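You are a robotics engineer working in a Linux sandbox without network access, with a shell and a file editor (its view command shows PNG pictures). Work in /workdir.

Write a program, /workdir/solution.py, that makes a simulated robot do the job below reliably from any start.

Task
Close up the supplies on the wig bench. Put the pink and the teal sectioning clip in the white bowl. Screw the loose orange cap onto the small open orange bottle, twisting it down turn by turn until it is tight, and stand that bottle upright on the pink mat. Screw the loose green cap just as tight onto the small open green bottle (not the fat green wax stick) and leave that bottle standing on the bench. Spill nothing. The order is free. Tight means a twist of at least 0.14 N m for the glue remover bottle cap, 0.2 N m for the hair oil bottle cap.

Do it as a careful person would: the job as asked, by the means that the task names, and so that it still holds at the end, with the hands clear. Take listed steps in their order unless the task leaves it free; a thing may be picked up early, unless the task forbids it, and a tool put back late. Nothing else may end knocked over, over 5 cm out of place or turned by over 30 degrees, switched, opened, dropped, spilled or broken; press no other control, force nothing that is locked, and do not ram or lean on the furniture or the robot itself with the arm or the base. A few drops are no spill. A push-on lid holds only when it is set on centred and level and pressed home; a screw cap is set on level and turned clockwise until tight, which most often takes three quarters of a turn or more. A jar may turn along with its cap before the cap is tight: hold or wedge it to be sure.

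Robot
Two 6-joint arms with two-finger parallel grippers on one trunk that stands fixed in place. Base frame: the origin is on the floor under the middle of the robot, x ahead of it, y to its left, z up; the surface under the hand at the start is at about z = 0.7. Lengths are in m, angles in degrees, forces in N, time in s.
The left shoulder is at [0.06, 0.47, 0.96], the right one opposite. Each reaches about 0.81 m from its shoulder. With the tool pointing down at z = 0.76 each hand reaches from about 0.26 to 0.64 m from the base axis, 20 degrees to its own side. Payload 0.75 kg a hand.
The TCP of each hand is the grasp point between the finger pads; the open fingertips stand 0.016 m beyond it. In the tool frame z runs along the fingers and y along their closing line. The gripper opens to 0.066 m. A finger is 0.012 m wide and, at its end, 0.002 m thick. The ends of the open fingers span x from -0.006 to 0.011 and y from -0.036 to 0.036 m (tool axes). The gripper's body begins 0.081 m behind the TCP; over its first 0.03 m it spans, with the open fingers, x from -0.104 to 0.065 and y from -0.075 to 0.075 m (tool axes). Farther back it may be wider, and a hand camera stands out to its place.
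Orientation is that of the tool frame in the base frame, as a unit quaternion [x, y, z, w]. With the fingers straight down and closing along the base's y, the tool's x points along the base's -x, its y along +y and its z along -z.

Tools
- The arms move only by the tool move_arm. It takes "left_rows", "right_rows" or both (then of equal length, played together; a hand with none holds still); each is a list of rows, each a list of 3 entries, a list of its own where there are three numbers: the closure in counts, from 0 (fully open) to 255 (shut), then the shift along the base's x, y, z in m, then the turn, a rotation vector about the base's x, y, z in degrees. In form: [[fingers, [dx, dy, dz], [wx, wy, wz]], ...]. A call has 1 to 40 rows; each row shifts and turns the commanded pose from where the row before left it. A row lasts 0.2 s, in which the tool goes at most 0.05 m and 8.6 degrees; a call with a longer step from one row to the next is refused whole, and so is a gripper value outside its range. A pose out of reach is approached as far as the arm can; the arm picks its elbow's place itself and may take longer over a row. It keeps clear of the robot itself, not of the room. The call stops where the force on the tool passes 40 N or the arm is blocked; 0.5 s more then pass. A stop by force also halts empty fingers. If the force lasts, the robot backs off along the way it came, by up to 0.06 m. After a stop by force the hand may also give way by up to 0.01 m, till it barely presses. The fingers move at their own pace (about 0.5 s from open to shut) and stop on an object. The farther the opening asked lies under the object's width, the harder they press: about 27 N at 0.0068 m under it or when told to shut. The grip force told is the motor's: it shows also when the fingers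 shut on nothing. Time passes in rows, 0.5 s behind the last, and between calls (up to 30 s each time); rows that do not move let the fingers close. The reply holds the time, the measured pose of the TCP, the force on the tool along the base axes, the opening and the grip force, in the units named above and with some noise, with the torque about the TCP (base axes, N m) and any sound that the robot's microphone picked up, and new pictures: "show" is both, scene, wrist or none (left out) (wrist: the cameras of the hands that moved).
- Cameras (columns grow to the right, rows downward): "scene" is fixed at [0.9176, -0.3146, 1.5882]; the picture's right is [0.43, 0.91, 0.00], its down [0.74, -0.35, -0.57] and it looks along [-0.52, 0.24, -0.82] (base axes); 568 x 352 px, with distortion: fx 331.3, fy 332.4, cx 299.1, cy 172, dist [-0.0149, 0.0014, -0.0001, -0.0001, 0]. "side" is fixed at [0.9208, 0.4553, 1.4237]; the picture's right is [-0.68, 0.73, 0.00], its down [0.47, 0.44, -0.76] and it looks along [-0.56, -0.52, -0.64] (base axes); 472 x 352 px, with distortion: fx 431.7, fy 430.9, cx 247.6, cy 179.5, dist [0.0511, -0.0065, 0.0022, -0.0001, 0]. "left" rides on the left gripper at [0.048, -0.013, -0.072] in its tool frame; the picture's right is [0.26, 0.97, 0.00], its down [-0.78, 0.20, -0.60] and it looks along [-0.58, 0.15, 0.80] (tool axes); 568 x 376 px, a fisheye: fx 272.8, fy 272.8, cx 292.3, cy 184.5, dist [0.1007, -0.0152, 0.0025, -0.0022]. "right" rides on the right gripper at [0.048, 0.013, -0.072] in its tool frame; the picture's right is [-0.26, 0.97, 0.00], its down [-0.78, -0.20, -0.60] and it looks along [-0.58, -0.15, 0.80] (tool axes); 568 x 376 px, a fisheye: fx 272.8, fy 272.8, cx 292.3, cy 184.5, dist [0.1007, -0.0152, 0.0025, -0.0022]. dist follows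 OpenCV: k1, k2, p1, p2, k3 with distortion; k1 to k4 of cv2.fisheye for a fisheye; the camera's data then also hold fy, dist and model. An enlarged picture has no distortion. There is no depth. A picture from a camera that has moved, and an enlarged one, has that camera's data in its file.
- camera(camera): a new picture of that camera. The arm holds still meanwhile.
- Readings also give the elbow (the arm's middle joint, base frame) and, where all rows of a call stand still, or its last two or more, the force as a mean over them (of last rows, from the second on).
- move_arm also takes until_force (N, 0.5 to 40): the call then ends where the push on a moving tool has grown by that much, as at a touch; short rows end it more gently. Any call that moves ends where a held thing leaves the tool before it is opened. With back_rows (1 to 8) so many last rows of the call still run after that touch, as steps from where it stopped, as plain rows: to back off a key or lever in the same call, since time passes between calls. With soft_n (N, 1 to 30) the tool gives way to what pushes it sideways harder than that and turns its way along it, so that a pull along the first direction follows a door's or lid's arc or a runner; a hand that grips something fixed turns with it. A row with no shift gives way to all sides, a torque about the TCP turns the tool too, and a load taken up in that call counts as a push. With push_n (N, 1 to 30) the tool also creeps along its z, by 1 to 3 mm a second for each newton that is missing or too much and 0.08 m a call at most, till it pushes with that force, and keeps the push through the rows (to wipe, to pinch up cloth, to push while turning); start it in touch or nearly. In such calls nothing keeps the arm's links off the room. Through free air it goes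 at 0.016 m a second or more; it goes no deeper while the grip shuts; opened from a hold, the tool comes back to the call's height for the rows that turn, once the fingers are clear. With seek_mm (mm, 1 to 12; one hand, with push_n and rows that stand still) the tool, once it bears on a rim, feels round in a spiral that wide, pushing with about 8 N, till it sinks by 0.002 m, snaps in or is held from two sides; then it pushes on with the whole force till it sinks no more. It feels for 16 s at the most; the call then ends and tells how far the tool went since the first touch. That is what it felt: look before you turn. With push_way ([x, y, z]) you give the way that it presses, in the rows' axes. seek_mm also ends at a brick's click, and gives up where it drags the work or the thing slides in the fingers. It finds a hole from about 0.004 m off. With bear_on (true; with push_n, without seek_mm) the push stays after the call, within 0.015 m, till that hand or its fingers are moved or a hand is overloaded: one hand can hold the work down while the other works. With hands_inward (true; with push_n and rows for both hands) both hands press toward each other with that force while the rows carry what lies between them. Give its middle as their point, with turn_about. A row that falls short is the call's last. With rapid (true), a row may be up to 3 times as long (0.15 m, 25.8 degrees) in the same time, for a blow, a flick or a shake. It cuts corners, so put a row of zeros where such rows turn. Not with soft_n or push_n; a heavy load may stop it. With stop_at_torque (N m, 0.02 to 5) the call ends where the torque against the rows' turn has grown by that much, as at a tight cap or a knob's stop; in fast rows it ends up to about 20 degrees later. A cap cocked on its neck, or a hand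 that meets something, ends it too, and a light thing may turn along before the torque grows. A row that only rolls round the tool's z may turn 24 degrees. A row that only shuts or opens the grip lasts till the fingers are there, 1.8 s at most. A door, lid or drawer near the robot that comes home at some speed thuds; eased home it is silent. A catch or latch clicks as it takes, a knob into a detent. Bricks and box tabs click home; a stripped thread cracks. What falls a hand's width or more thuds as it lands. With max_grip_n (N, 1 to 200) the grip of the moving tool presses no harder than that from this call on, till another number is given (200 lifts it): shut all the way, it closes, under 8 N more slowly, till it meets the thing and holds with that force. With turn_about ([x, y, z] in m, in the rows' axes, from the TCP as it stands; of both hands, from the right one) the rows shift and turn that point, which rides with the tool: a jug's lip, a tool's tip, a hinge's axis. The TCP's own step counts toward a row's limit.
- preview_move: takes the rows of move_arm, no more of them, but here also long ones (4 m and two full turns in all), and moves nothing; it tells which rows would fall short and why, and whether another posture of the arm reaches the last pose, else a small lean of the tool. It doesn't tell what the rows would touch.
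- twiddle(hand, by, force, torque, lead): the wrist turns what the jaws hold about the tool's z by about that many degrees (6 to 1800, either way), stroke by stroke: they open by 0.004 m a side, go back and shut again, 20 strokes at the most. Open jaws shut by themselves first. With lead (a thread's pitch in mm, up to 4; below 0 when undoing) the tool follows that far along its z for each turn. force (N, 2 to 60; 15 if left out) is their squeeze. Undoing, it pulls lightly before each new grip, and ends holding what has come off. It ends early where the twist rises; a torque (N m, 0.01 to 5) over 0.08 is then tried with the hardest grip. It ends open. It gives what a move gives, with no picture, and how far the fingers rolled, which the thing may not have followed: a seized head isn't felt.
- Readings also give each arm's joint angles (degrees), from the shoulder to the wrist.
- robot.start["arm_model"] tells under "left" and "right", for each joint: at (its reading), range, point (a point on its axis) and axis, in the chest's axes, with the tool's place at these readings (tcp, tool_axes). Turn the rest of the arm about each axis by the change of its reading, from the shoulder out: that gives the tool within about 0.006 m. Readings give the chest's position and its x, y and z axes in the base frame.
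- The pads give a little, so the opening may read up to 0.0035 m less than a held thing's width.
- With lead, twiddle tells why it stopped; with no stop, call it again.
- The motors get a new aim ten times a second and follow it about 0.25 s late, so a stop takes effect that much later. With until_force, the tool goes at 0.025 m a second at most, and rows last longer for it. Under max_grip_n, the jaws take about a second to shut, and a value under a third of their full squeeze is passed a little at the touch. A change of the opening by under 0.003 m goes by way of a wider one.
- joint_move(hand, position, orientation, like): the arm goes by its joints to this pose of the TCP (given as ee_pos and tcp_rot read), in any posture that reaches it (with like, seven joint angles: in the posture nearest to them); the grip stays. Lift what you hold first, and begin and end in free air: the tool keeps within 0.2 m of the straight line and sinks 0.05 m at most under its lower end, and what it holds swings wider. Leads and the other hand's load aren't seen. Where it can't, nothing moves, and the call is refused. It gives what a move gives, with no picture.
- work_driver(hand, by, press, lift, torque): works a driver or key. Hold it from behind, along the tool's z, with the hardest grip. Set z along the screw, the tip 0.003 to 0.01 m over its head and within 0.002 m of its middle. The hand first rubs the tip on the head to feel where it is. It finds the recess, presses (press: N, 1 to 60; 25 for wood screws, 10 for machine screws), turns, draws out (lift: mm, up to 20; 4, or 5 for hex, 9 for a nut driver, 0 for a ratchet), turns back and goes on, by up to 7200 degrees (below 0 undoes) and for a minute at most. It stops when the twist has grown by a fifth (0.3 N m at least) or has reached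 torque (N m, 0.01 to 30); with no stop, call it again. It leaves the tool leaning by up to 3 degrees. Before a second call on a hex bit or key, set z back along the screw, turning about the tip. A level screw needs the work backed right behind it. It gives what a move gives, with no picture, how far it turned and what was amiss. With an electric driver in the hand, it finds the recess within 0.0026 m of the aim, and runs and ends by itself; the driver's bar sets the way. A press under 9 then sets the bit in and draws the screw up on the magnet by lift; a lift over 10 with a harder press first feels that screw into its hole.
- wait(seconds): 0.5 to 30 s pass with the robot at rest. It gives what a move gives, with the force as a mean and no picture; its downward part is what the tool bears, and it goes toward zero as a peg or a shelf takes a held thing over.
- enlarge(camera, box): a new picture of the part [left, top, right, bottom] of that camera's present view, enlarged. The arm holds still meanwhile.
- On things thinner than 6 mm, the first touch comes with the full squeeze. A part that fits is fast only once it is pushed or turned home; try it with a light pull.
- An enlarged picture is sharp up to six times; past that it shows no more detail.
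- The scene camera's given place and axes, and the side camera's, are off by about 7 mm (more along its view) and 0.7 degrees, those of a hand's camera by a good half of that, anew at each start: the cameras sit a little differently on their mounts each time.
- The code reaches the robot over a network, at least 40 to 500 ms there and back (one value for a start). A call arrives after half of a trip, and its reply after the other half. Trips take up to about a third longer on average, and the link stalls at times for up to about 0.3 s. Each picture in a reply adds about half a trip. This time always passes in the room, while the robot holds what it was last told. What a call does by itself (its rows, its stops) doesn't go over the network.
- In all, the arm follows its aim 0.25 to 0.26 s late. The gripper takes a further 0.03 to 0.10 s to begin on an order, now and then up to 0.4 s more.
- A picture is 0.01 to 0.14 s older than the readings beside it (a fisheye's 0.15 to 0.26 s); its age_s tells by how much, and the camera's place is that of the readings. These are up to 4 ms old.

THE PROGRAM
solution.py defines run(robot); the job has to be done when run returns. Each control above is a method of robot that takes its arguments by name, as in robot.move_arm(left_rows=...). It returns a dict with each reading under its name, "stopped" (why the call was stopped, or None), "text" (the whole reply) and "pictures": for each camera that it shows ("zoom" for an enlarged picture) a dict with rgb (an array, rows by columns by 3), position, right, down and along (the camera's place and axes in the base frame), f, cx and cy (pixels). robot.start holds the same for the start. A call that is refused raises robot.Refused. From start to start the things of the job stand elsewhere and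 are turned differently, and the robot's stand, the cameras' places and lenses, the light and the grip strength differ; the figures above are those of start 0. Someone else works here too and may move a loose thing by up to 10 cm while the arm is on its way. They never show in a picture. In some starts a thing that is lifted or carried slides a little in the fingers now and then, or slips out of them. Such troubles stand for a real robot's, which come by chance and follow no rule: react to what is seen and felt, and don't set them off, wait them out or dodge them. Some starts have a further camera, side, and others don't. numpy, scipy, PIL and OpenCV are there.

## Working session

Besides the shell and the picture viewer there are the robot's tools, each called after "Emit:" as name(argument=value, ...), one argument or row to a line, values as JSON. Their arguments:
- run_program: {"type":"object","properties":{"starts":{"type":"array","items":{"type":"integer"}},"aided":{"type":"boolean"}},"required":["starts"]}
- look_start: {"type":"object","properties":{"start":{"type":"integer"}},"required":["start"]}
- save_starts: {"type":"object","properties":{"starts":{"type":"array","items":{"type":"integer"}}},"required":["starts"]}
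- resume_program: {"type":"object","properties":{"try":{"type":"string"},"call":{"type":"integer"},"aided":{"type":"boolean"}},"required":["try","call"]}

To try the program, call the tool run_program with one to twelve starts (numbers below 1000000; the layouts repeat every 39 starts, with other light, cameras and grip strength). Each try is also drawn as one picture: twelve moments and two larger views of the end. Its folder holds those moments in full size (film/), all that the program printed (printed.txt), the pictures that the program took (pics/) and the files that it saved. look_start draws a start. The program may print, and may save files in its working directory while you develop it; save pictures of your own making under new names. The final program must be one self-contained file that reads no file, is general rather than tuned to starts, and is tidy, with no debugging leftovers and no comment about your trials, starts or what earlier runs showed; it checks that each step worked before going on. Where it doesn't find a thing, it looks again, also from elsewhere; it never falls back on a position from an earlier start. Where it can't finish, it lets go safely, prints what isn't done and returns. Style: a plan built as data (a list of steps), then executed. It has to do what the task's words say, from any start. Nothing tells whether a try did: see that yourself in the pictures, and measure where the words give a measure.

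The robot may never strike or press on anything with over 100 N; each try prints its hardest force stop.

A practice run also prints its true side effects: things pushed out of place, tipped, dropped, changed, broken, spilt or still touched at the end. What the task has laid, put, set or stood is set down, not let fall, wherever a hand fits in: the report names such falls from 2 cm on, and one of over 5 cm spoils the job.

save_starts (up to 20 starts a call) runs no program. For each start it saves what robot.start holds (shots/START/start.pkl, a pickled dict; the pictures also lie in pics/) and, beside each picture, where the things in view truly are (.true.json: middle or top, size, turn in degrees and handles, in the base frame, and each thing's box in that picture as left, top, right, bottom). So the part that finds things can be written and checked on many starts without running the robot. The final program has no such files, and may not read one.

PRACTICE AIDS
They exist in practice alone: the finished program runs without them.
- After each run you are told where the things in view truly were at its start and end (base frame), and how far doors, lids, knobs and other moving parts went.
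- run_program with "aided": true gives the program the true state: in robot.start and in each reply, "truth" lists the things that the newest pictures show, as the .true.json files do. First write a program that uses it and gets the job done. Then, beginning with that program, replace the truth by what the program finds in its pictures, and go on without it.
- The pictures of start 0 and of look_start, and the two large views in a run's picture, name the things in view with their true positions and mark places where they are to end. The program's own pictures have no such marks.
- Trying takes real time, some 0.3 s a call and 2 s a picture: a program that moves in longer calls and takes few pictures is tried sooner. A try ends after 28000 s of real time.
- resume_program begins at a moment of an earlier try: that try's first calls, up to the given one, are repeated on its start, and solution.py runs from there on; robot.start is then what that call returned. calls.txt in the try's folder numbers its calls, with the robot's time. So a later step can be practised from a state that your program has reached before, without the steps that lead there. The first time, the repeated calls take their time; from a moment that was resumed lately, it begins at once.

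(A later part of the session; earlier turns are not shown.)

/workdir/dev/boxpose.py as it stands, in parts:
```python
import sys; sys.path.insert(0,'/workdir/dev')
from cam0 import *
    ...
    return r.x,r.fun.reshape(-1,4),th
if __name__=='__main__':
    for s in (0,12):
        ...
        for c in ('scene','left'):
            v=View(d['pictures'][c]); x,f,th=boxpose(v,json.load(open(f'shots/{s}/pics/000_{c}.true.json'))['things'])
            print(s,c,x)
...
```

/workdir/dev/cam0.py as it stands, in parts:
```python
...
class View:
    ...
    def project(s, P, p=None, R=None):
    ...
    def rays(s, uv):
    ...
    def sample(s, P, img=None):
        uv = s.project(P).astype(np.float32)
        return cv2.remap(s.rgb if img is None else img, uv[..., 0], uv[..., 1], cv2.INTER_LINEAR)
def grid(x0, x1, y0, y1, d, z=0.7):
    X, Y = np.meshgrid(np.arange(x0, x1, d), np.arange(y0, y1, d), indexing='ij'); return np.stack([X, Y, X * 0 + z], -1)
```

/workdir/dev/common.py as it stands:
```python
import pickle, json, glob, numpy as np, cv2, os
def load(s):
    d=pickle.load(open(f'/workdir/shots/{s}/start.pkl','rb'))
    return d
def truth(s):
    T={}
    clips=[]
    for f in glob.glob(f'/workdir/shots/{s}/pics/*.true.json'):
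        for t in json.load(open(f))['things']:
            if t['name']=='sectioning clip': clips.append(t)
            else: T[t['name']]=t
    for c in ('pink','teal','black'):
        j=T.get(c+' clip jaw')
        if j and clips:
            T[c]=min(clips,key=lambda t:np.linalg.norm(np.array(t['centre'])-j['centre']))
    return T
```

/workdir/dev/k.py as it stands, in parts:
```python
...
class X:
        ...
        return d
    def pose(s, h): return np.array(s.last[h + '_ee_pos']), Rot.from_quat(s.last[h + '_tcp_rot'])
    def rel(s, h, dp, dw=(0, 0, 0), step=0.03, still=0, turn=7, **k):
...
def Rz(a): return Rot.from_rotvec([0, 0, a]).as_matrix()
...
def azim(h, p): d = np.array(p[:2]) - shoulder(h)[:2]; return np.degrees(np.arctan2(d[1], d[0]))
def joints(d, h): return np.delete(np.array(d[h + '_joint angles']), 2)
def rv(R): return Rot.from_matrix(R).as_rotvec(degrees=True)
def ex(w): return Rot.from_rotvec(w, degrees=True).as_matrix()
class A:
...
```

View /workdir/view/a.png

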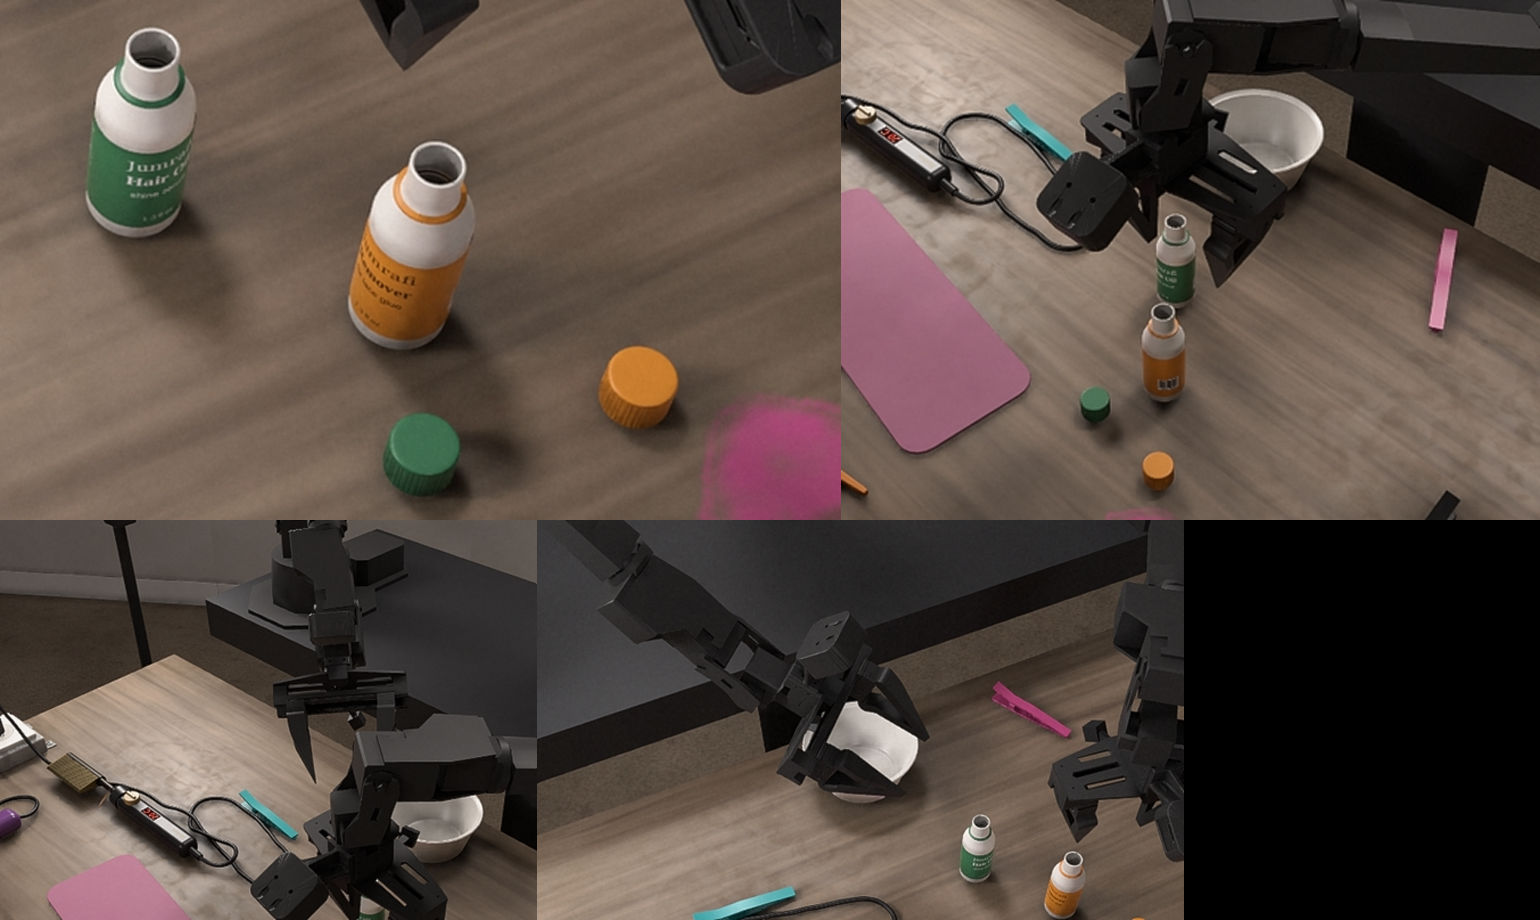

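```bash
cd /workdir; cat > dev/reg0.py <<'E'
import sys; sys.path.insert(0,'/workdir/dev')
from cam0 import *
from k import *
import time
CELL=0.0015
def finger_mask(v,p,R,w):
    m=np.full(v.rgb.shape[:2],255,np.uint8)
    for s in (-1,1):
        pts=np.array([[-.007,0,.017],[.012,0,.017],[-.007,.004,.017],[.012,.004,.017],[-.03,0,-.06],[.024,0,-.06],[-.03,.04,-.06],[.024,.04,-.06],[.018,.024,-.03]])
        pts[:,1]=s*(pts[:,1]+w/2-0.001)
        t=np.linspace(0,1,6)[:,None,None,None]; P=(pts[:,None]*t+pts[None]*(1-t)).reshape(-1,3)
        cv2.fillConvexPoly(m,cv2.convexHull(v.project(p+P@R.T).astype(np.int32)),0)
    m[:2]=0;m[-2:]=0;m[:,:2]=0;m[:,-2:]=0
    Y,X=np.indices(m.shape); m[np.hypot(X-v.c[0],Y-v.c[1])>315]=0
    return m
def blur(a,s): return cv2.GaussianBlur(a,(0,0),s)
def feat(o,m,s=1.2):
    g=np.log(o.astype(np.float32)+8); g=np.dstack([g.mean(2),g[...,0]-g[...,1],g[...,2]-g[...,1]]); m=m.astype(np.float32)
    nb=lambda a,s: blur(a*m[...,None],s)/(blur(m,s)[...,None]+1e-4)
    b=nb(g,s)-nb(g,3*s); e=np.sqrt(nb(b*b,3*s).sum(2)+0.004**2)
    return b/e[...,None]*m[...,None]
def shrink(a,k): return a if k==1 else cv2.resize(a,None,fx=1/k,fy=1/k,interpolation=cv2.INTER_AREA)
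class Map:
    def __init__(s,views):
        s.G=grid(0.15,0.15+512*CELL-1e-6,-0.57,-0.57+768*CELL-1e-6,CELL).astype(np.float32); s.M=np.zeros(s.G.shape,np.uint8)
        for v in views:
            o=v.sample(s.G); m=cv2.erode((o.sum(2)>0).astype(np.uint8),np.ones((5,5)))>0; s.M[m]=o[m]
        s.m=(s.M.sum(2)>0).astype(np.float32); s.F={k:feat(shrink(s.M,k),shrink(s.m,k)>.99) for k in (1,2,4,8)}
    def register(s,v,mask,dbg=None):
        p0,R0=v.p.copy(),v.R.copy()
        for k,n in ((8,6),(4,4),(2,4),(1,3)):
            G=shrink(s.G,k); A=s.F[k]; gx,gy=np.gradient(A,CELL*k,axis=(0,1)); kk=max(k//2,1); G2=shrink(s.G,kk)
            for it in range(n):
                d=G-v.p; m=(v.sample(G,mask)==255)&(np.hypot(d[...,0],d[...,1])<-3*d[...,2])
                B=feat(shrink(v.sample(G2),k//kk),m)
                c=blur((A*B).sum(2),4)/np.sqrt(blur((A*A).sum(2)*m,4)*blur((B*B).sum(2),4)+1e-4)
                w=(np.clip(c,0,1)**2/(1.1-np.clip(c,0,1)) if k<8 else np.clip(c+.5,0,1))*m; ok=w>0.02
                hx,hy=np.gradient(B,CELL*k,axis=(0,1)); ok&=cv2.erode(m.astype(np.uint8),np.ones((5,5)))>0
                dd=d[ok][:,None]; a=((gx+hx)/2)[ok]; b=((gy+hy)/2)[ok]
                n3=np.stack([a,b,-(a*dd[...,0]+b*dd[...,1])/dd[...,2]],-1)
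                J=np.concatenate([n3,np.cross(dd,n3)],-1).reshape(-1,6); r=(B-A)[ok].ravel(); W=np.repeat(w[ok],3)/60
                H=(J*W[:,None]).T@J; P=np.diag(1/np.r_[[.02]*3,[.08]*3]**2)
                x0=np.r_[v.p-p0,Rot.from_matrix(v.R@R0.T).as_rotvec()]
                dx=np.linalg.solve(H+P,J.T@(W*r)-P@x0)
                v.p=v.p+dx[:3]; v.R=Rot.from_rotvec(dx[3:]).as_matrix()@v.R
        if dbg is not None: dbg.append(np.dstack([np.clip(128+60*A[...,0],0,255),np.clip(128+60*B[...,0],0,255),np.clip(128+60*B[...,0],0,255)]).astype(np.uint8))
        return (c[m]>.6).mean(),np.sqrt(np.diag(np.linalg.inv(H+P)))*np.r_[[1e3]*3,[57.3]*3]
def fix_scene(views,T):
    v=views[0]; P=[];U=[]
    def cen(c,test,rad):
        for u in views[1:]:
            uv=u.project(np.array(c)); r=rad*u.f[0]/np.linalg.norm(u.p-c)
            if r*.7<uv[0]<568-r*.7 and r*.5<uv[1]<u.rgb.shape[0]-r*.5:
                g=np.log(u.rgb.astype(np.float32)+5); m=test(g[...,0]-g[...,1],g[...,2]-g[...,1]); Y,X=np.indices(m.shape); m&=np.hypot(X-uv[0],Y-uv[1])<r+8
                n,lab,st,ce=cv2.connectedComponentsWithStats(cv2.morphologyEx(m.astype(np.uint8),cv2.MORPH_CLOSE,np.ones((7,7)))); j=1+st[1:,4].argmax()
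                hull=cv2.convexHull(np.argwhere(lab==j)[:,::-1].astype(np.float32)); M=cv2.moments(hull)
                P.append(c); U.append(u.rays([M['m10']/M['m00'],M['m01']/M['m00']])[0]); return
    org=lambda a,b:(a>.35)&(b<-.5); grn=lambda a,b:(a<-.2); pnk=lambda a,b:(a>.25)&(b>0.03)
    cen(T['glue remover bottle cap']['centre'],org,.03); cen(T['hair oil bottle cap']['centre'],grn,.03); cen(T['heat mat']['top'],pnk,.18)
    for n,t in (('pink',pnk),('teal',grn)): cen(T[n+' clip jaw']['centre'][:2]+[0.709],t,.07)
    P=np.array(P);U=np.array(U)
    def res(x):
        d=P-v.p-x[:3]*1e-3; d/=np.linalg.norm(d,axis=1)[:,None]
        return np.r_[((d-U@ex(x[3:]).T)*1e3).ravel(),x[:3]/8,x[3:]/.7]
    r=least_squares(res,np.zeros(6)); print('scene',len(P),r.x.round(2),np.abs(r.fun[:-6]).max().round(1))
    for u in views: u.p=u.p+r.x[:3]*1e-3; u.R=ex(r.x[3:])@u.R
def analyse(run):
    L=pickle.load(open(f'/workdir/runs/{run}/log.pkl','rb')); T={t['name']:t for t in L[0][2]['truth']}
    views=[View(list(L[i][2]['pictures'].values())[0]) for i in (3,4,5,6,7)]; fix_scene(views,T); M=Map(views); out=[]; dbg=[]
    for i,(n,k,d) in enumerate(L):
        for h in ('left','right'):
            if h in d['pictures']:
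                v=View(d['pictures'][h]); p,R=np.array(d[h+'_ee_pos']) if h+'_ee_pos' in d else None,None
                if p is None: d=L[i-1][2]; p=np.array(d[h+'_ee_pos'])
                R=Rot.from_quat(d[h+'_tcp_rot']).as_matrix(); p0,R0=v.p.copy(),v.R.copy(); t=time.time()
                if d[h+'_width']<0.06: continue
                q,sd=M.register(v,finger_mask(v,p,R,d[h+'_width']),dbg); E=v.R@R0.T; pt=v.p+E@(p-p0); Z=Rz(np.radians(azim(h,p)))
                out.append((i,h,joints(d,h),p,R,pt,E@R,q,sd))
                print(i,h[0],joints(d,h).round(0).astype(int),'mm',(Z.T@(pt-p)*1e3).round(1),'deg',(Z.T@rv(E)).round(1),'ok %.2f sd %.1f %.2f'%(q,sd[:3].max(),sd[3:].max()))
    pickle.dump(out,open(f'/workdir/runs/{run}/reg.pkl','wb')); print(time.time()-t)
    return dbg
if __name__=='__main__':
    dbg=analyse(sys.argv[1]); cv2.imwrite('view/a.png',np.vstack([np.hstack([dbg[3],dbg[8]]),np.hstack([dbg[21],dbg[26]])]))
E
python3 dev/reg0.py 004_start12
```

```text
scene 4 [  0.87   8.96 -14.22   0.21   0.63   0.47] 1.8
0 l [32  7 83  0 91 32] mm [-0.1 -3.9  0.4] deg [-1.4  1.6  1.6] ok 0.53 sd 0.5 0.06
0 r [60 17 67  0 97 61] mm [ -1.3 -12.4   2.1] deg [-3.  2. -0.] ok 0.40 sd 0.6 0.06
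9 l [25  9 94  0 77  0] mm [-2.2 -3.5  0.9] deg [-1.5  1.3  2. ] ok 0.52 sd 0.5 0.06
10 l [46 34 56  0 90  0] mm [ 0.1  0.9 -0. ] deg [-1.7  1.3  1.5] ok 0.37 sd 0.4 0.05
11 l [57 20 82  0 81  0] mm [ 1.6 -0.6 -1.3] deg [-1.4  1.4  2. ] ok 0.38 sd 0.4 0.05
12 l [ 51  19 101   0  61   0] mm [ 1.3 -0.7  0.9] deg [-1.4  1.5  2.7] ok 0.37 sd 0.4 0.06
13 l [46 38 70  0 74  0] mm [1.6 0.3 0.3] deg [-1.5  1.7  2.1] ok 0.33 sd 0.5 0.07
14 l [ 46  38  70   0  74 -60] mm [-0.8  0.1  0.6] deg [-1.7  1.3  2.1] ok 0.48 sd 0.3 0.04
15 l [  46   38   70    0   74 -120] mm [-3.6  0.4  0.5] deg [-1.8  1.4  2. ] ok 0.51 sd 0.6 0.14
16 l [46 38 70  0 74  0] mm [1.8 0.5 0.4] deg [-1.5  1.8  2.2] ok 0.33 sd 0.5 0.08
17 l [46 38 70  0 74 60] mm [-0.5  2.3  0.5] deg [-1.6  1.6  2.1] ok 0.53 sd 0.3 0.05
18 l [ 46  38  69   0  74 120] mm [-1.9  2.4  0.3] deg [-1.9  1.6  2.2] ok 0.73 sd 0.3 0.04
19 l [46 38 70  0 74  0] mm [1.7 0.6 0.5] deg [-1.5  1.8  2.2] ok 0.33 sd 0.5 0.08
20 l [46 42 59  0 95  0] mm [2.  0.4 1.5] deg [-1.7  1.7  1.9] ok 0.49 sd 0.4 0.07
21 l [46 40 69  0 74  0] mm [1.7 0.7 0.6] deg [-1.6  1.8  2.2] ok 0.35 sd 0.5 0.08
22 l [46 43 64  0 60  0] mm [ 0.5  2.9 -2. ] deg [-1.5  1.5  2. ] ok 0.32 sd 0.6 0.09
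23 l [46 40 69  0 74  0] mm [1.7 0.5 0.4] deg [-1.6  1.7  2.2] ok 0.35 sd 0.5 0.08
24 l [ 51  40  69 -15  75  10] mm [-1.4  1.9 -1.3] deg [-1.3  1.3  2.4] ok 0.38 sd 0.4 0.05
25 l [ 40  40  69  15  75 -10] mm [2.7 0.8 2.5] deg [-1.9  1.7  1.9] ok 0.33 sd 0.3 0.05
26 l [34 41 67  0 73  0] mm [-1.1  0.4 -0.1] deg [-1.7  1.2  2.1] ok 0.46 sd 0.4 0.06
27 l [46 42 73  0 66  0] mm [1.6 1.2 1.3] deg [-1.6  2.   2.6] ok 0.39 sd 0.5 0.09
29 l [39 30 93  0 46  0] mm [-0.9  1.4 -1.3] deg [-1.2  1.2  2.7] ok 0.43 sd 0.5 0.07
44 r [25  9 94  0 78  0] mm [ 7.8 -6.3  2. ] deg [-3.6  1.5  0.9] ok 0.38 sd 0.8 0.10
45 r [46 34 57  0 90  0] mm [ 2.8 -8.5  2.2] deg [-3.3  1.5  0.3] ok 0.34 sd 0.4 0.05
46 r [57 20 82  0 81  0] mm [  1.4 -10.5   0.1] deg [-3.7  1.5  0.8] ok 0.33 sd 0.4 0.05
47 r [ 51  19 101   0  61   0] mm [  3.  -10.3   2.3] deg [-3.3  1.6  1.6] ok 0.32 sd 0.4 0.07
48 r [46 38 70  0 74  0] mm [ 3.7 -6.6  2.6] deg [-3.4  1.4  1.2] ok 0.34 sd 0.5 0.07
49 r [46 38 70  0 74 60] mm [ 2.5 -7.3  2.5] deg [-3.1  1.9  1. ] ok 0.37 sd 0.5 0.08
50 r [ 46  38  70   0  74 120] mm [ 0.5 -7.1  2.8] deg [-2.1  1.9  1.1] ok 0.44 sd 0.5 0.07
51 r [46 38 70  0 74  0] mm [ 3.5 -7.2  2.7] deg [-3.5  1.6  1. ] ok 0.35 sd 0.5 0.07
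52 r [ 46  38  70   0  74 -60] mm [ 4.1 -6.   2.4] deg [-3.   1.2  1.1] ok 0.49 sd 0.3 0.05
53 r [  46   38   70    0   74 -120] mm [ 1.2 -4.7  3.4] deg [-2.6  0.8  1. ] ok 0.51 sd 0.5 0.11
54 r [46 38 70  0 74  0] mm [ 3.6 -7.1  2.5] deg [-3.5  1.6  1. ] ok 0.35 sd 0.5 0.08
55 r [46 42 59  0 95  0] mm [ 4.6 -9.4  3.3] deg [-3.6  1.6  1. ] ok 0.40 sd 0.5 0.08
56 r [46 40 69  0 74  0] mm [ 4.7 -6.9  2.8] deg [-3.5  1.9  1.4] ok 0.35 sd 0.5 0.08
57 r [46 43 63  0 60  0] mm [ 1.9 -5.   1.8] deg [-3.   1.5  0.9] ok 0.38 sd 0.5 0.06
58 r [46 40 69  0 73  0] mm [ 3.9 -7.2  2.5] deg [-3.5  1.6  1.1] ok 0.35 sd 0.5 0.08
59 r [ 40  40  69  15  75 -10] mm [ 1.7 -7.3  0.9] deg [-3.1  2.3  1.4] ok 0.43 sd 0.3 0.05
60 r [ 51  40  69 -15  75  10] mm [ 5.6 -7.1  4.5] deg [-3.5  0.8  0.8] ok 0.29 sd 0.5 0.09
61 r [34 41 68  0 72  0] mm [ 6.  -5.1  2.1] deg [-3.4  1.6  1.5] ok 0.27 sd 0.6 0.10
62 r [46 42 73  0 65  0] mm [ 3.9 -6.2  2.6] deg [-3.4  1.6  1.3] ok 0.38 sd 0.5 0.08
0.0017740726470947266
```

```bash
cd /workdir; time python3 dev/reg0.py 004_start0 | awk 'NR==1 || NR%2==0'; python3 dev/reg0.py 004_start25 | awk 'NR==1 || NR%2==0'
```

```text
scene 4 [ -7.51   0.94 -13.94  -0.43  -0.24  -0.93] 0.8
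0 l [41 10 83  0 88 41] mm [ 1.3  3.8 -4.1] deg [-2.   0.5  1.2] ok 0.61 sd 0.4 0.04
9 l [25  9 94  0 77  0] mm [ 4.2  1.3 -2.9] deg [-2.1  0.6  1.5] ok 0.57 sd 0.4 0.05
11 l [57 19 82  0 81  0] mm [-0.8  2.4 -4.6] deg [-1.7  0.7  1.6] ok 0.43 sd 0.3 0.05
13 l [46 37 70  0 73  0] mm [ 0.6  2.2 -3.2] deg [-1.7  0.7  1.8] ok 0.41 sd 0.4 0.05
15 l [  46   38   70    0   74 -120] mm [-4.8  1.  -3.1] deg [-1.6  0.8  1.6] ok 0.56 sd 0.5 0.12
17 l [46 38 70  0 74 60] mm [-0.8  5.7 -3.1] deg [-1.9  0.5  1.6] ok 0.58 sd 0.3 0.04
19 l [46 38 70  0 74  0] mm [ 3.1  3.2 -1.1] deg [-2.3  1.5  1.9] ok 0.33 sd 0.5 0.06
21 l [46 40 69  0 74  0] mm [ 0.7  2.  -3.2] deg [-1.6  0.7  1.9] ok 0.41 sd 0.4 0.05
23 l [46 40 69  0 73  0] mm [ 0.9  1.8 -3.2] deg [-1.6  0.7  1.9] ok 0.41 sd 0.4 0.05
25 l [ 40  40  69  15  75 -10] mm [ 1.3  2.1 -1. ] deg [-1.8  0.8  1.7] ok 0.41 sd 0.3 0.04
27 l [46 42 73  0 65  0] mm [ 1.   2.2 -3.4] deg [-1.4  0.7  2.1] ok 0.41 sd 0.5 0.07
44 r [25  9 94  0 77  0] mm [5.  8.9 2.3] deg [ 0.2  0.7 -2. ] ok 0.39 sd 0.6 0.07
46 r [57 20 82  0 81  0] mm [6.4 5.8 1.1] deg [ 0.2  0.  -2. ] ok 0.40 sd 0.4 0.04
48 r [46 37 70  0 74  0] mm [3.1 5.5 1.9] deg [ 0.2 -0.  -2. ] ok 0.46 sd 0.3 0.03
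50 r [ 46  38  70   0  74 120] mm [5.8 1.8 1.6] deg [ 1.  -0.2 -1.9] ok 0.55 sd 0.4 0.06
52 r [ 46  38  70   0  74 -60] mm [1.1 4.8 1.9] deg [ 0.1 -0.3 -1.9] ok 0.66 sd 0.2 0.03
54 r [46 38 70  0 74  0] mm [3.3 5.3 1.7] deg [ 0.2 -0.1 -2. ] ok 0.47 sd 0.3 0.03
56 r [46 40 69  0 74  0] mm [3.6 5.  2.1] deg [ 0.3 -0.  -2. ] ok 0.45 sd 0.4 0.04
58 r [46 40 69  0 74  0] mm [3.4 5.  1.8] deg [ 0.3 -0.1 -2. ] ok 0.46 sd 0.4 0.04
60 r [ 51  40  69 -15  75  10] mm [3.5 5.1 1.5] deg [ 0.7 -0.2 -1.9] ok 0.32 sd 0.5 0.08
62 r [46 42 74  0 65  0] mm [3.2 4.5 1.7] deg [ 0.3 -0.2 -2.1] ok 0.46 sd 0.4 0.05
scene 4 [  2.96  15.69 -10.54  -0.36   1.2    0.2 ] 2.9
0 l [29 16 82  0 82 29] mm [-0.9 -5.8 -0.2] deg [ 1.5 -1.7 -0.6] ok 0.52 sd 0.5 0.07
9 l [25  9 94  0 77  0] mm [-2.7 -0.8  1.4] deg [ 1.3 -2.  -0.4] ok 0.47 sd 0.6 0.07
11 l [57 20 82  0 81  0] mm [ 2.6 -5.7 -3.3] deg [ 1.9 -1.5 -0.4] ok 0.30 sd 0.5 0.06
13 l [46 37 70  0 74  0] mm [ 0.5 -4.9  0.5] deg [ 1.5 -1.1 -0.7] ok 0.27 sd 0.5 0.08
15 l [  46   38   70    0   74 -120] mm [ 2.3 -1.6 -1.3] deg [ 1.6 -1.6 -0.8] ok 0.52 sd 0.5 0.10
17 l [46 38 70  0 74 60] mm [-0.3 -6.6  1.5] deg [ 1.1 -1.9 -0.9] ok 0.53 sd 0.4 0.06
19 l [46 38 70  0 74  0] mm [ 0.7 -4.9  1. ] deg [ 1.5 -1.  -0.7] ok 0.27 sd 0.5 0.08
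21 l [46 40 69  0 74  0] mm [ 0.7 -4.8  0.2] deg [ 1.6 -1.1 -0.7] ok 0.29 sd 0.5 0.09
23 l [46 40 69  0 74  0] mm [ 0.7 -5.2  0.1] deg [ 1.6 -1.1 -0.7] ok 0.29 sd 0.5 0.09
25 l [ 40  40  69  15  75 -10] mm [ 0.2 -2.8  0. ] deg [ 1.7 -0.6 -0.3] ok 0.28 sd 0.4 0.06
27 l [46 42 73  0 66  0] mm [-0.1 -5.2  0.6] deg [ 1.5 -1.1 -0.8] ok 0.31 sd 0.6 0.11
44 r [25  9 94  0 77  0] mm [ 5.5  4.1 -2.1] deg [-0.7 -1.9  2.4] ok 0.36 sd 0.6 0.08
46 r [57 19 82  0 81  0] mm [10.5  8.8 -5.7] deg [-0.7 -1.6  2.9] ok 0.35 sd 0.4 0.04
48 r [46 38 70  0 74  0] mm [ 8.1  8.1 -5.2] deg [-0.7 -1.7  3. ] ok 0.37 sd 0.5 0.05
50 r [ 46  38  70   0  74 120] mm [ 5.6  3.7 -2.4] deg [ 0.  -1.6  3.2] ok 0.48 sd 0.4 0.06
52 r [ 46  38  70   0  74 -60] mm [ 2.7  9.3 -2.6] deg [-0.2 -1.6  2.9] ok 0.56 sd 0.3 0.03
54 r [46 38 70  0 74  0] mm [ 8.1  8.2 -5.2] deg [-0.7 -1.7  2.9] ok 0.38 sd 0.5 0.05
56 r [46 40 69  0 74  0] mm [ 8.3  7.7 -5.7] deg [-0.6 -1.7  2.9] ok 0.38 sd 0.5 0.05
58 r [46 40 69  0 74  0] mm [ 8.6  7.6 -5.7] deg [-0.6 -1.8  3. ] ok 0.38 sd 0.5 0.06
60 r [ 51  40  69 -15  75  10] mm [ 8.2  6.9 -6.9] deg [-0.3 -1.1  3.3] ok 0.35 sd 0.5 0.06
62 r [46 42 73  0 66  0] mm [ 8.3  6.8 -4.7] deg [-0.6 -1.9  3. ] ok 0.41 sd 0.5 0.07
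real	0m58.136s
user	1m6.612s
sys	0m2.300s
```

```bash
cd /workdir
python3 - <<'E'
import sys; sys.path.insert(0,'dev')
from cam0 import *
from common import *
S=300; img=np.full((900,1100,3),255,np.uint8)
def xy(a,b): return int(450+a*S),int(250-b*S)
for t in np.arange(-2,2.1,.5):
    cv2.line(img,xy(t,-3),xy(t,3),(200,200,200)); cv2.line(img,xy(-3,t),xy(3,t),(200,200,200)); cv2.putText(img,'%.1f'%t,(xy(t,0)[0],890),0,.5,0); cv2.putText(img,'%.1f'%t,(2,xy(0,t)[1]),0,.5,0)
col={'pink clip jaw':(200,0,255),'teal clip jaw':(200,200,0),'glue remover bottle cap':(0,140,255),'glue remover bottle':(0,60,160),'hair oil bottle cap':(0,160,0),'hair oil bottle':(0,70,0),'wax stick cap':(100,255,100),'mat':(255,100,100),'tint bowl':(0,0,0),'wood':(150,150,150)}
W=[];rng=np.random.default_rng(0)
for s in range(40):
    d=load(s);T=truth(s)
    for c,pic in d['pictures'].items():
        v=View(pic); g=np.log(cv2.GaussianBlur(v.rgb.astype(np.float32),(0,0),.6)+8); ch=np.dstack([g[...,0]-g[...,1],g[...,2]-g[...,1],g.mean(2)])
        m=(np.array(T['tint bowl']['centre'])+T['hair oil bottle']['centre'])/2
        G=grid(m[0]-.1,m[0]+.3,m[1]-.3,m[1]+.3,.01); o=v.sample(G,ch).reshape(-1,3); o=o[(o[:,2]>4.3)]
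        w=np.median(o,0); W.append(w); ch=ch-w; o=o-w
        for p in o[rng.choice(len(o),10)]: cv2.circle(img,xy(*p[:2]),1,col['wood'],-1)
        if c in('scene','side'): cv2.circle(img,xy(*v.sample(np.array([[T['heat mat']['top']]]),ch)[0,0,:2]),3,col['mat'],-1)
        for t in json.load(open(f'shots/{s}/pics/000_{c}.true.json'))['things']:
            if t['name'] in col and 'box' in t and min(t['box'])>=0:
                b=t['box']; px=ch[b[1]:b[3]+1,b[0]:b[2]+1].reshape(-1,3)
                if len(px)<10: continue
                k=np.argsort(-np.hypot(px[:,0],px[:,1]) if 'bowl' not in t['name'] else -px[:,2])[:max(3,len(px)//(8 if 'bowl' not in t['name'] else 2))]
                cv2.circle(img,xy(*np.median(px[k],0)[:2]),3,col[t['name']],-1 if c in('scene','side') else 1)
print(np.percentile(W,[0,5,50,95,100],axis=0).round(2))
cv2.imwrite('view/a.png',img)
E
```

```text
[[ 0.06 -0.22  4.56]
 [ 0.1  -0.19  4.69]
 [ 0.15 -0.14  4.9 ]
 [ 0.2  -0.08  5.12]
 [ 0.23 -0.03  5.24]]
```

View /workdir/view/a.png

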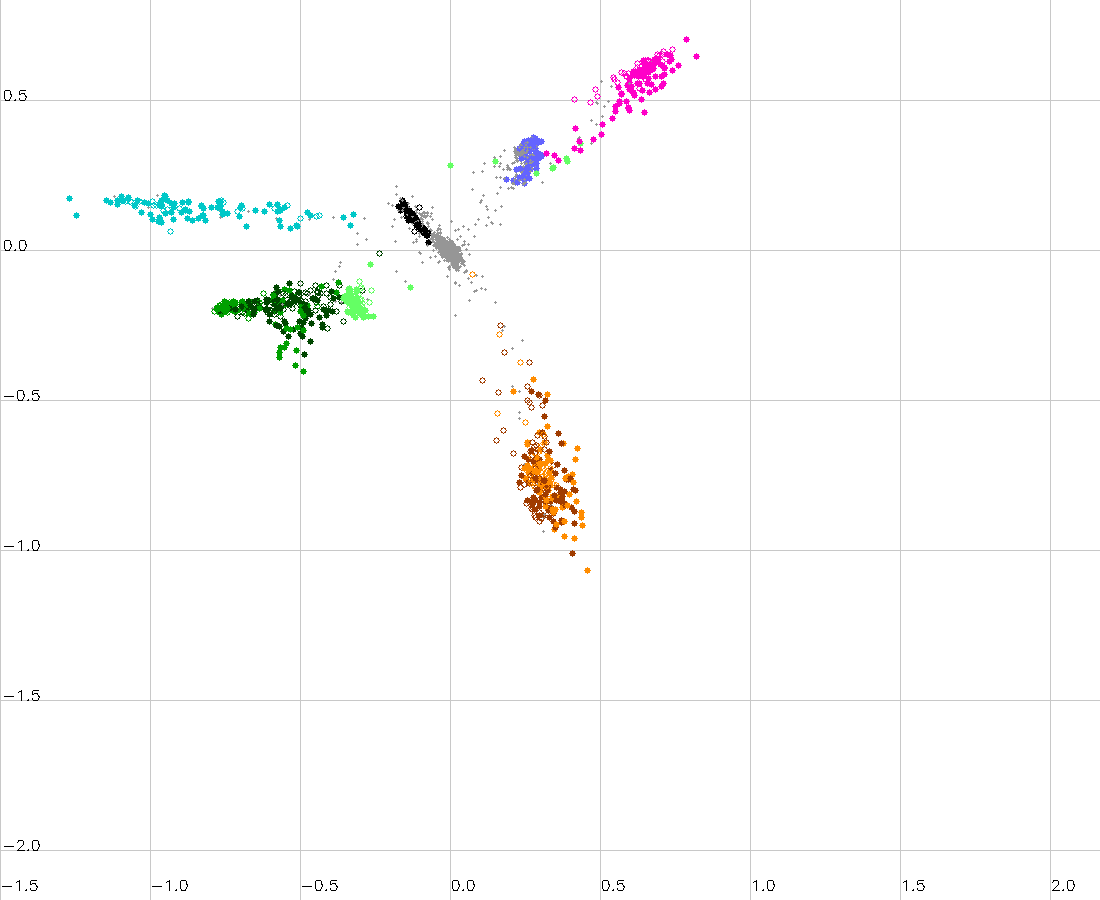

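```bash
cd /workdir; python3 - <<'E'
import sys; sys.path.insert(0,'dev')
from reg0 import *
from common import *
L=pickle.load(open('runs/004_start0/log.pkl','rb'))
tiles=[]
def toolview(d,h):
    v=View(d['pictures'][h]); p=np.array(d[h+'_ee_pos']);R=Rot.from_quat(d[h+'_tcp_rot']).as_matrix(); v.p=R.T@(v.p-p); v.R=R.T@v.R; return v
for h in ('left','right'):
    V=[toolview(load(s),h) for s in range(40)]; print(h,np.mean([v.p for v in V],0),np.mean([v.R for v in V],0).T)
v=toolview(L[13][2],'left'); im=np.median([L[i][2]['pictures']['left']['rgb'] for i in range(10,28)],0).astype(np.uint8)
for s,(x0,y0) in ((-1,(160,85)),(1,(350,135))):
    c=cv2.resize(im[y0:y0+70,x0:x0+70],None,fx=8,fy=8,interpolation=cv2.INTER_CUBIC); c=np.clip(c*1.7,0,255).astype(np.uint8)
    for x in (-.006,.011):
        for y in (.033,.036):
            u=(v.project([x,s*y,.016])-[x0,y0]+.5)*8; cv2.circle(c,tuple(u.astype(int)),3,(255,0,0),-1)
    tiles.append(np.pad(c,((0,8),(0,0),(0,0))))
L=pickle.load(open('runs/004_start12/log.pkl','rb')); reg={o[0]:o for o in pickle.load(open('runs/004_start12/reg.pkl','rb'))}
i,h,q,p,R,pt,Rt,_,_=reg[29]; v=View(L[30][2]['pictures']['zoom']); E=Rt@R.T; v.p=pt+E@(v.p-p); v.R=E@v.R
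print('neck',v.on([[244,326]],0.793), v.on([[177,325],[311,327],[185,328],[303,328]],0.793))
c0=v.on([[244,326]],0.793)[0]; c=v.rgb.copy(); t=np.linspace(0,6.283,90)
for z,r,col in ((.093,.009,(255,0,0)),(.078,.009,(0,255,0)),(.076,.012,(0,0,255)),(.05,.017,(255,0,0)),(.009,.017,(0,0,255)),(.0,.017,(0,255,0))):
    for u in v.project(np.c_[c0[0]+r*np.cos(t),c0[1]+r*np.sin(t),t*0+.7+z]): cv2.circle(c,tuple(u.astype(int)),1,col,-1)
cv2.imwrite('view/a.png',np.hstack(tiles+[c])[:,:,::-1])
E
```

```text
left [ 0.0484 -0.0129 -0.0722] [[ 0.2561  0.9667 -0.0003]
 [-0.7758  0.2054 -0.5966]
 [-0.5766  0.153   0.8026]]
right [ 0.0482  0.0128 -0.0716] [[-0.2561  0.9667  0.0002]
 [-0.7756 -0.2053 -0.5968]
 [-0.5769 -0.153   0.8024]]
neck [[0.4424 0.16   0.793 ]] [[0.4393 0.1516 0.793 ]
 [0.4455 0.1683 0.793 ]
 [0.4401 0.1525 0.793 ]
 [0.4453 0.1672 0.793 ]]
```

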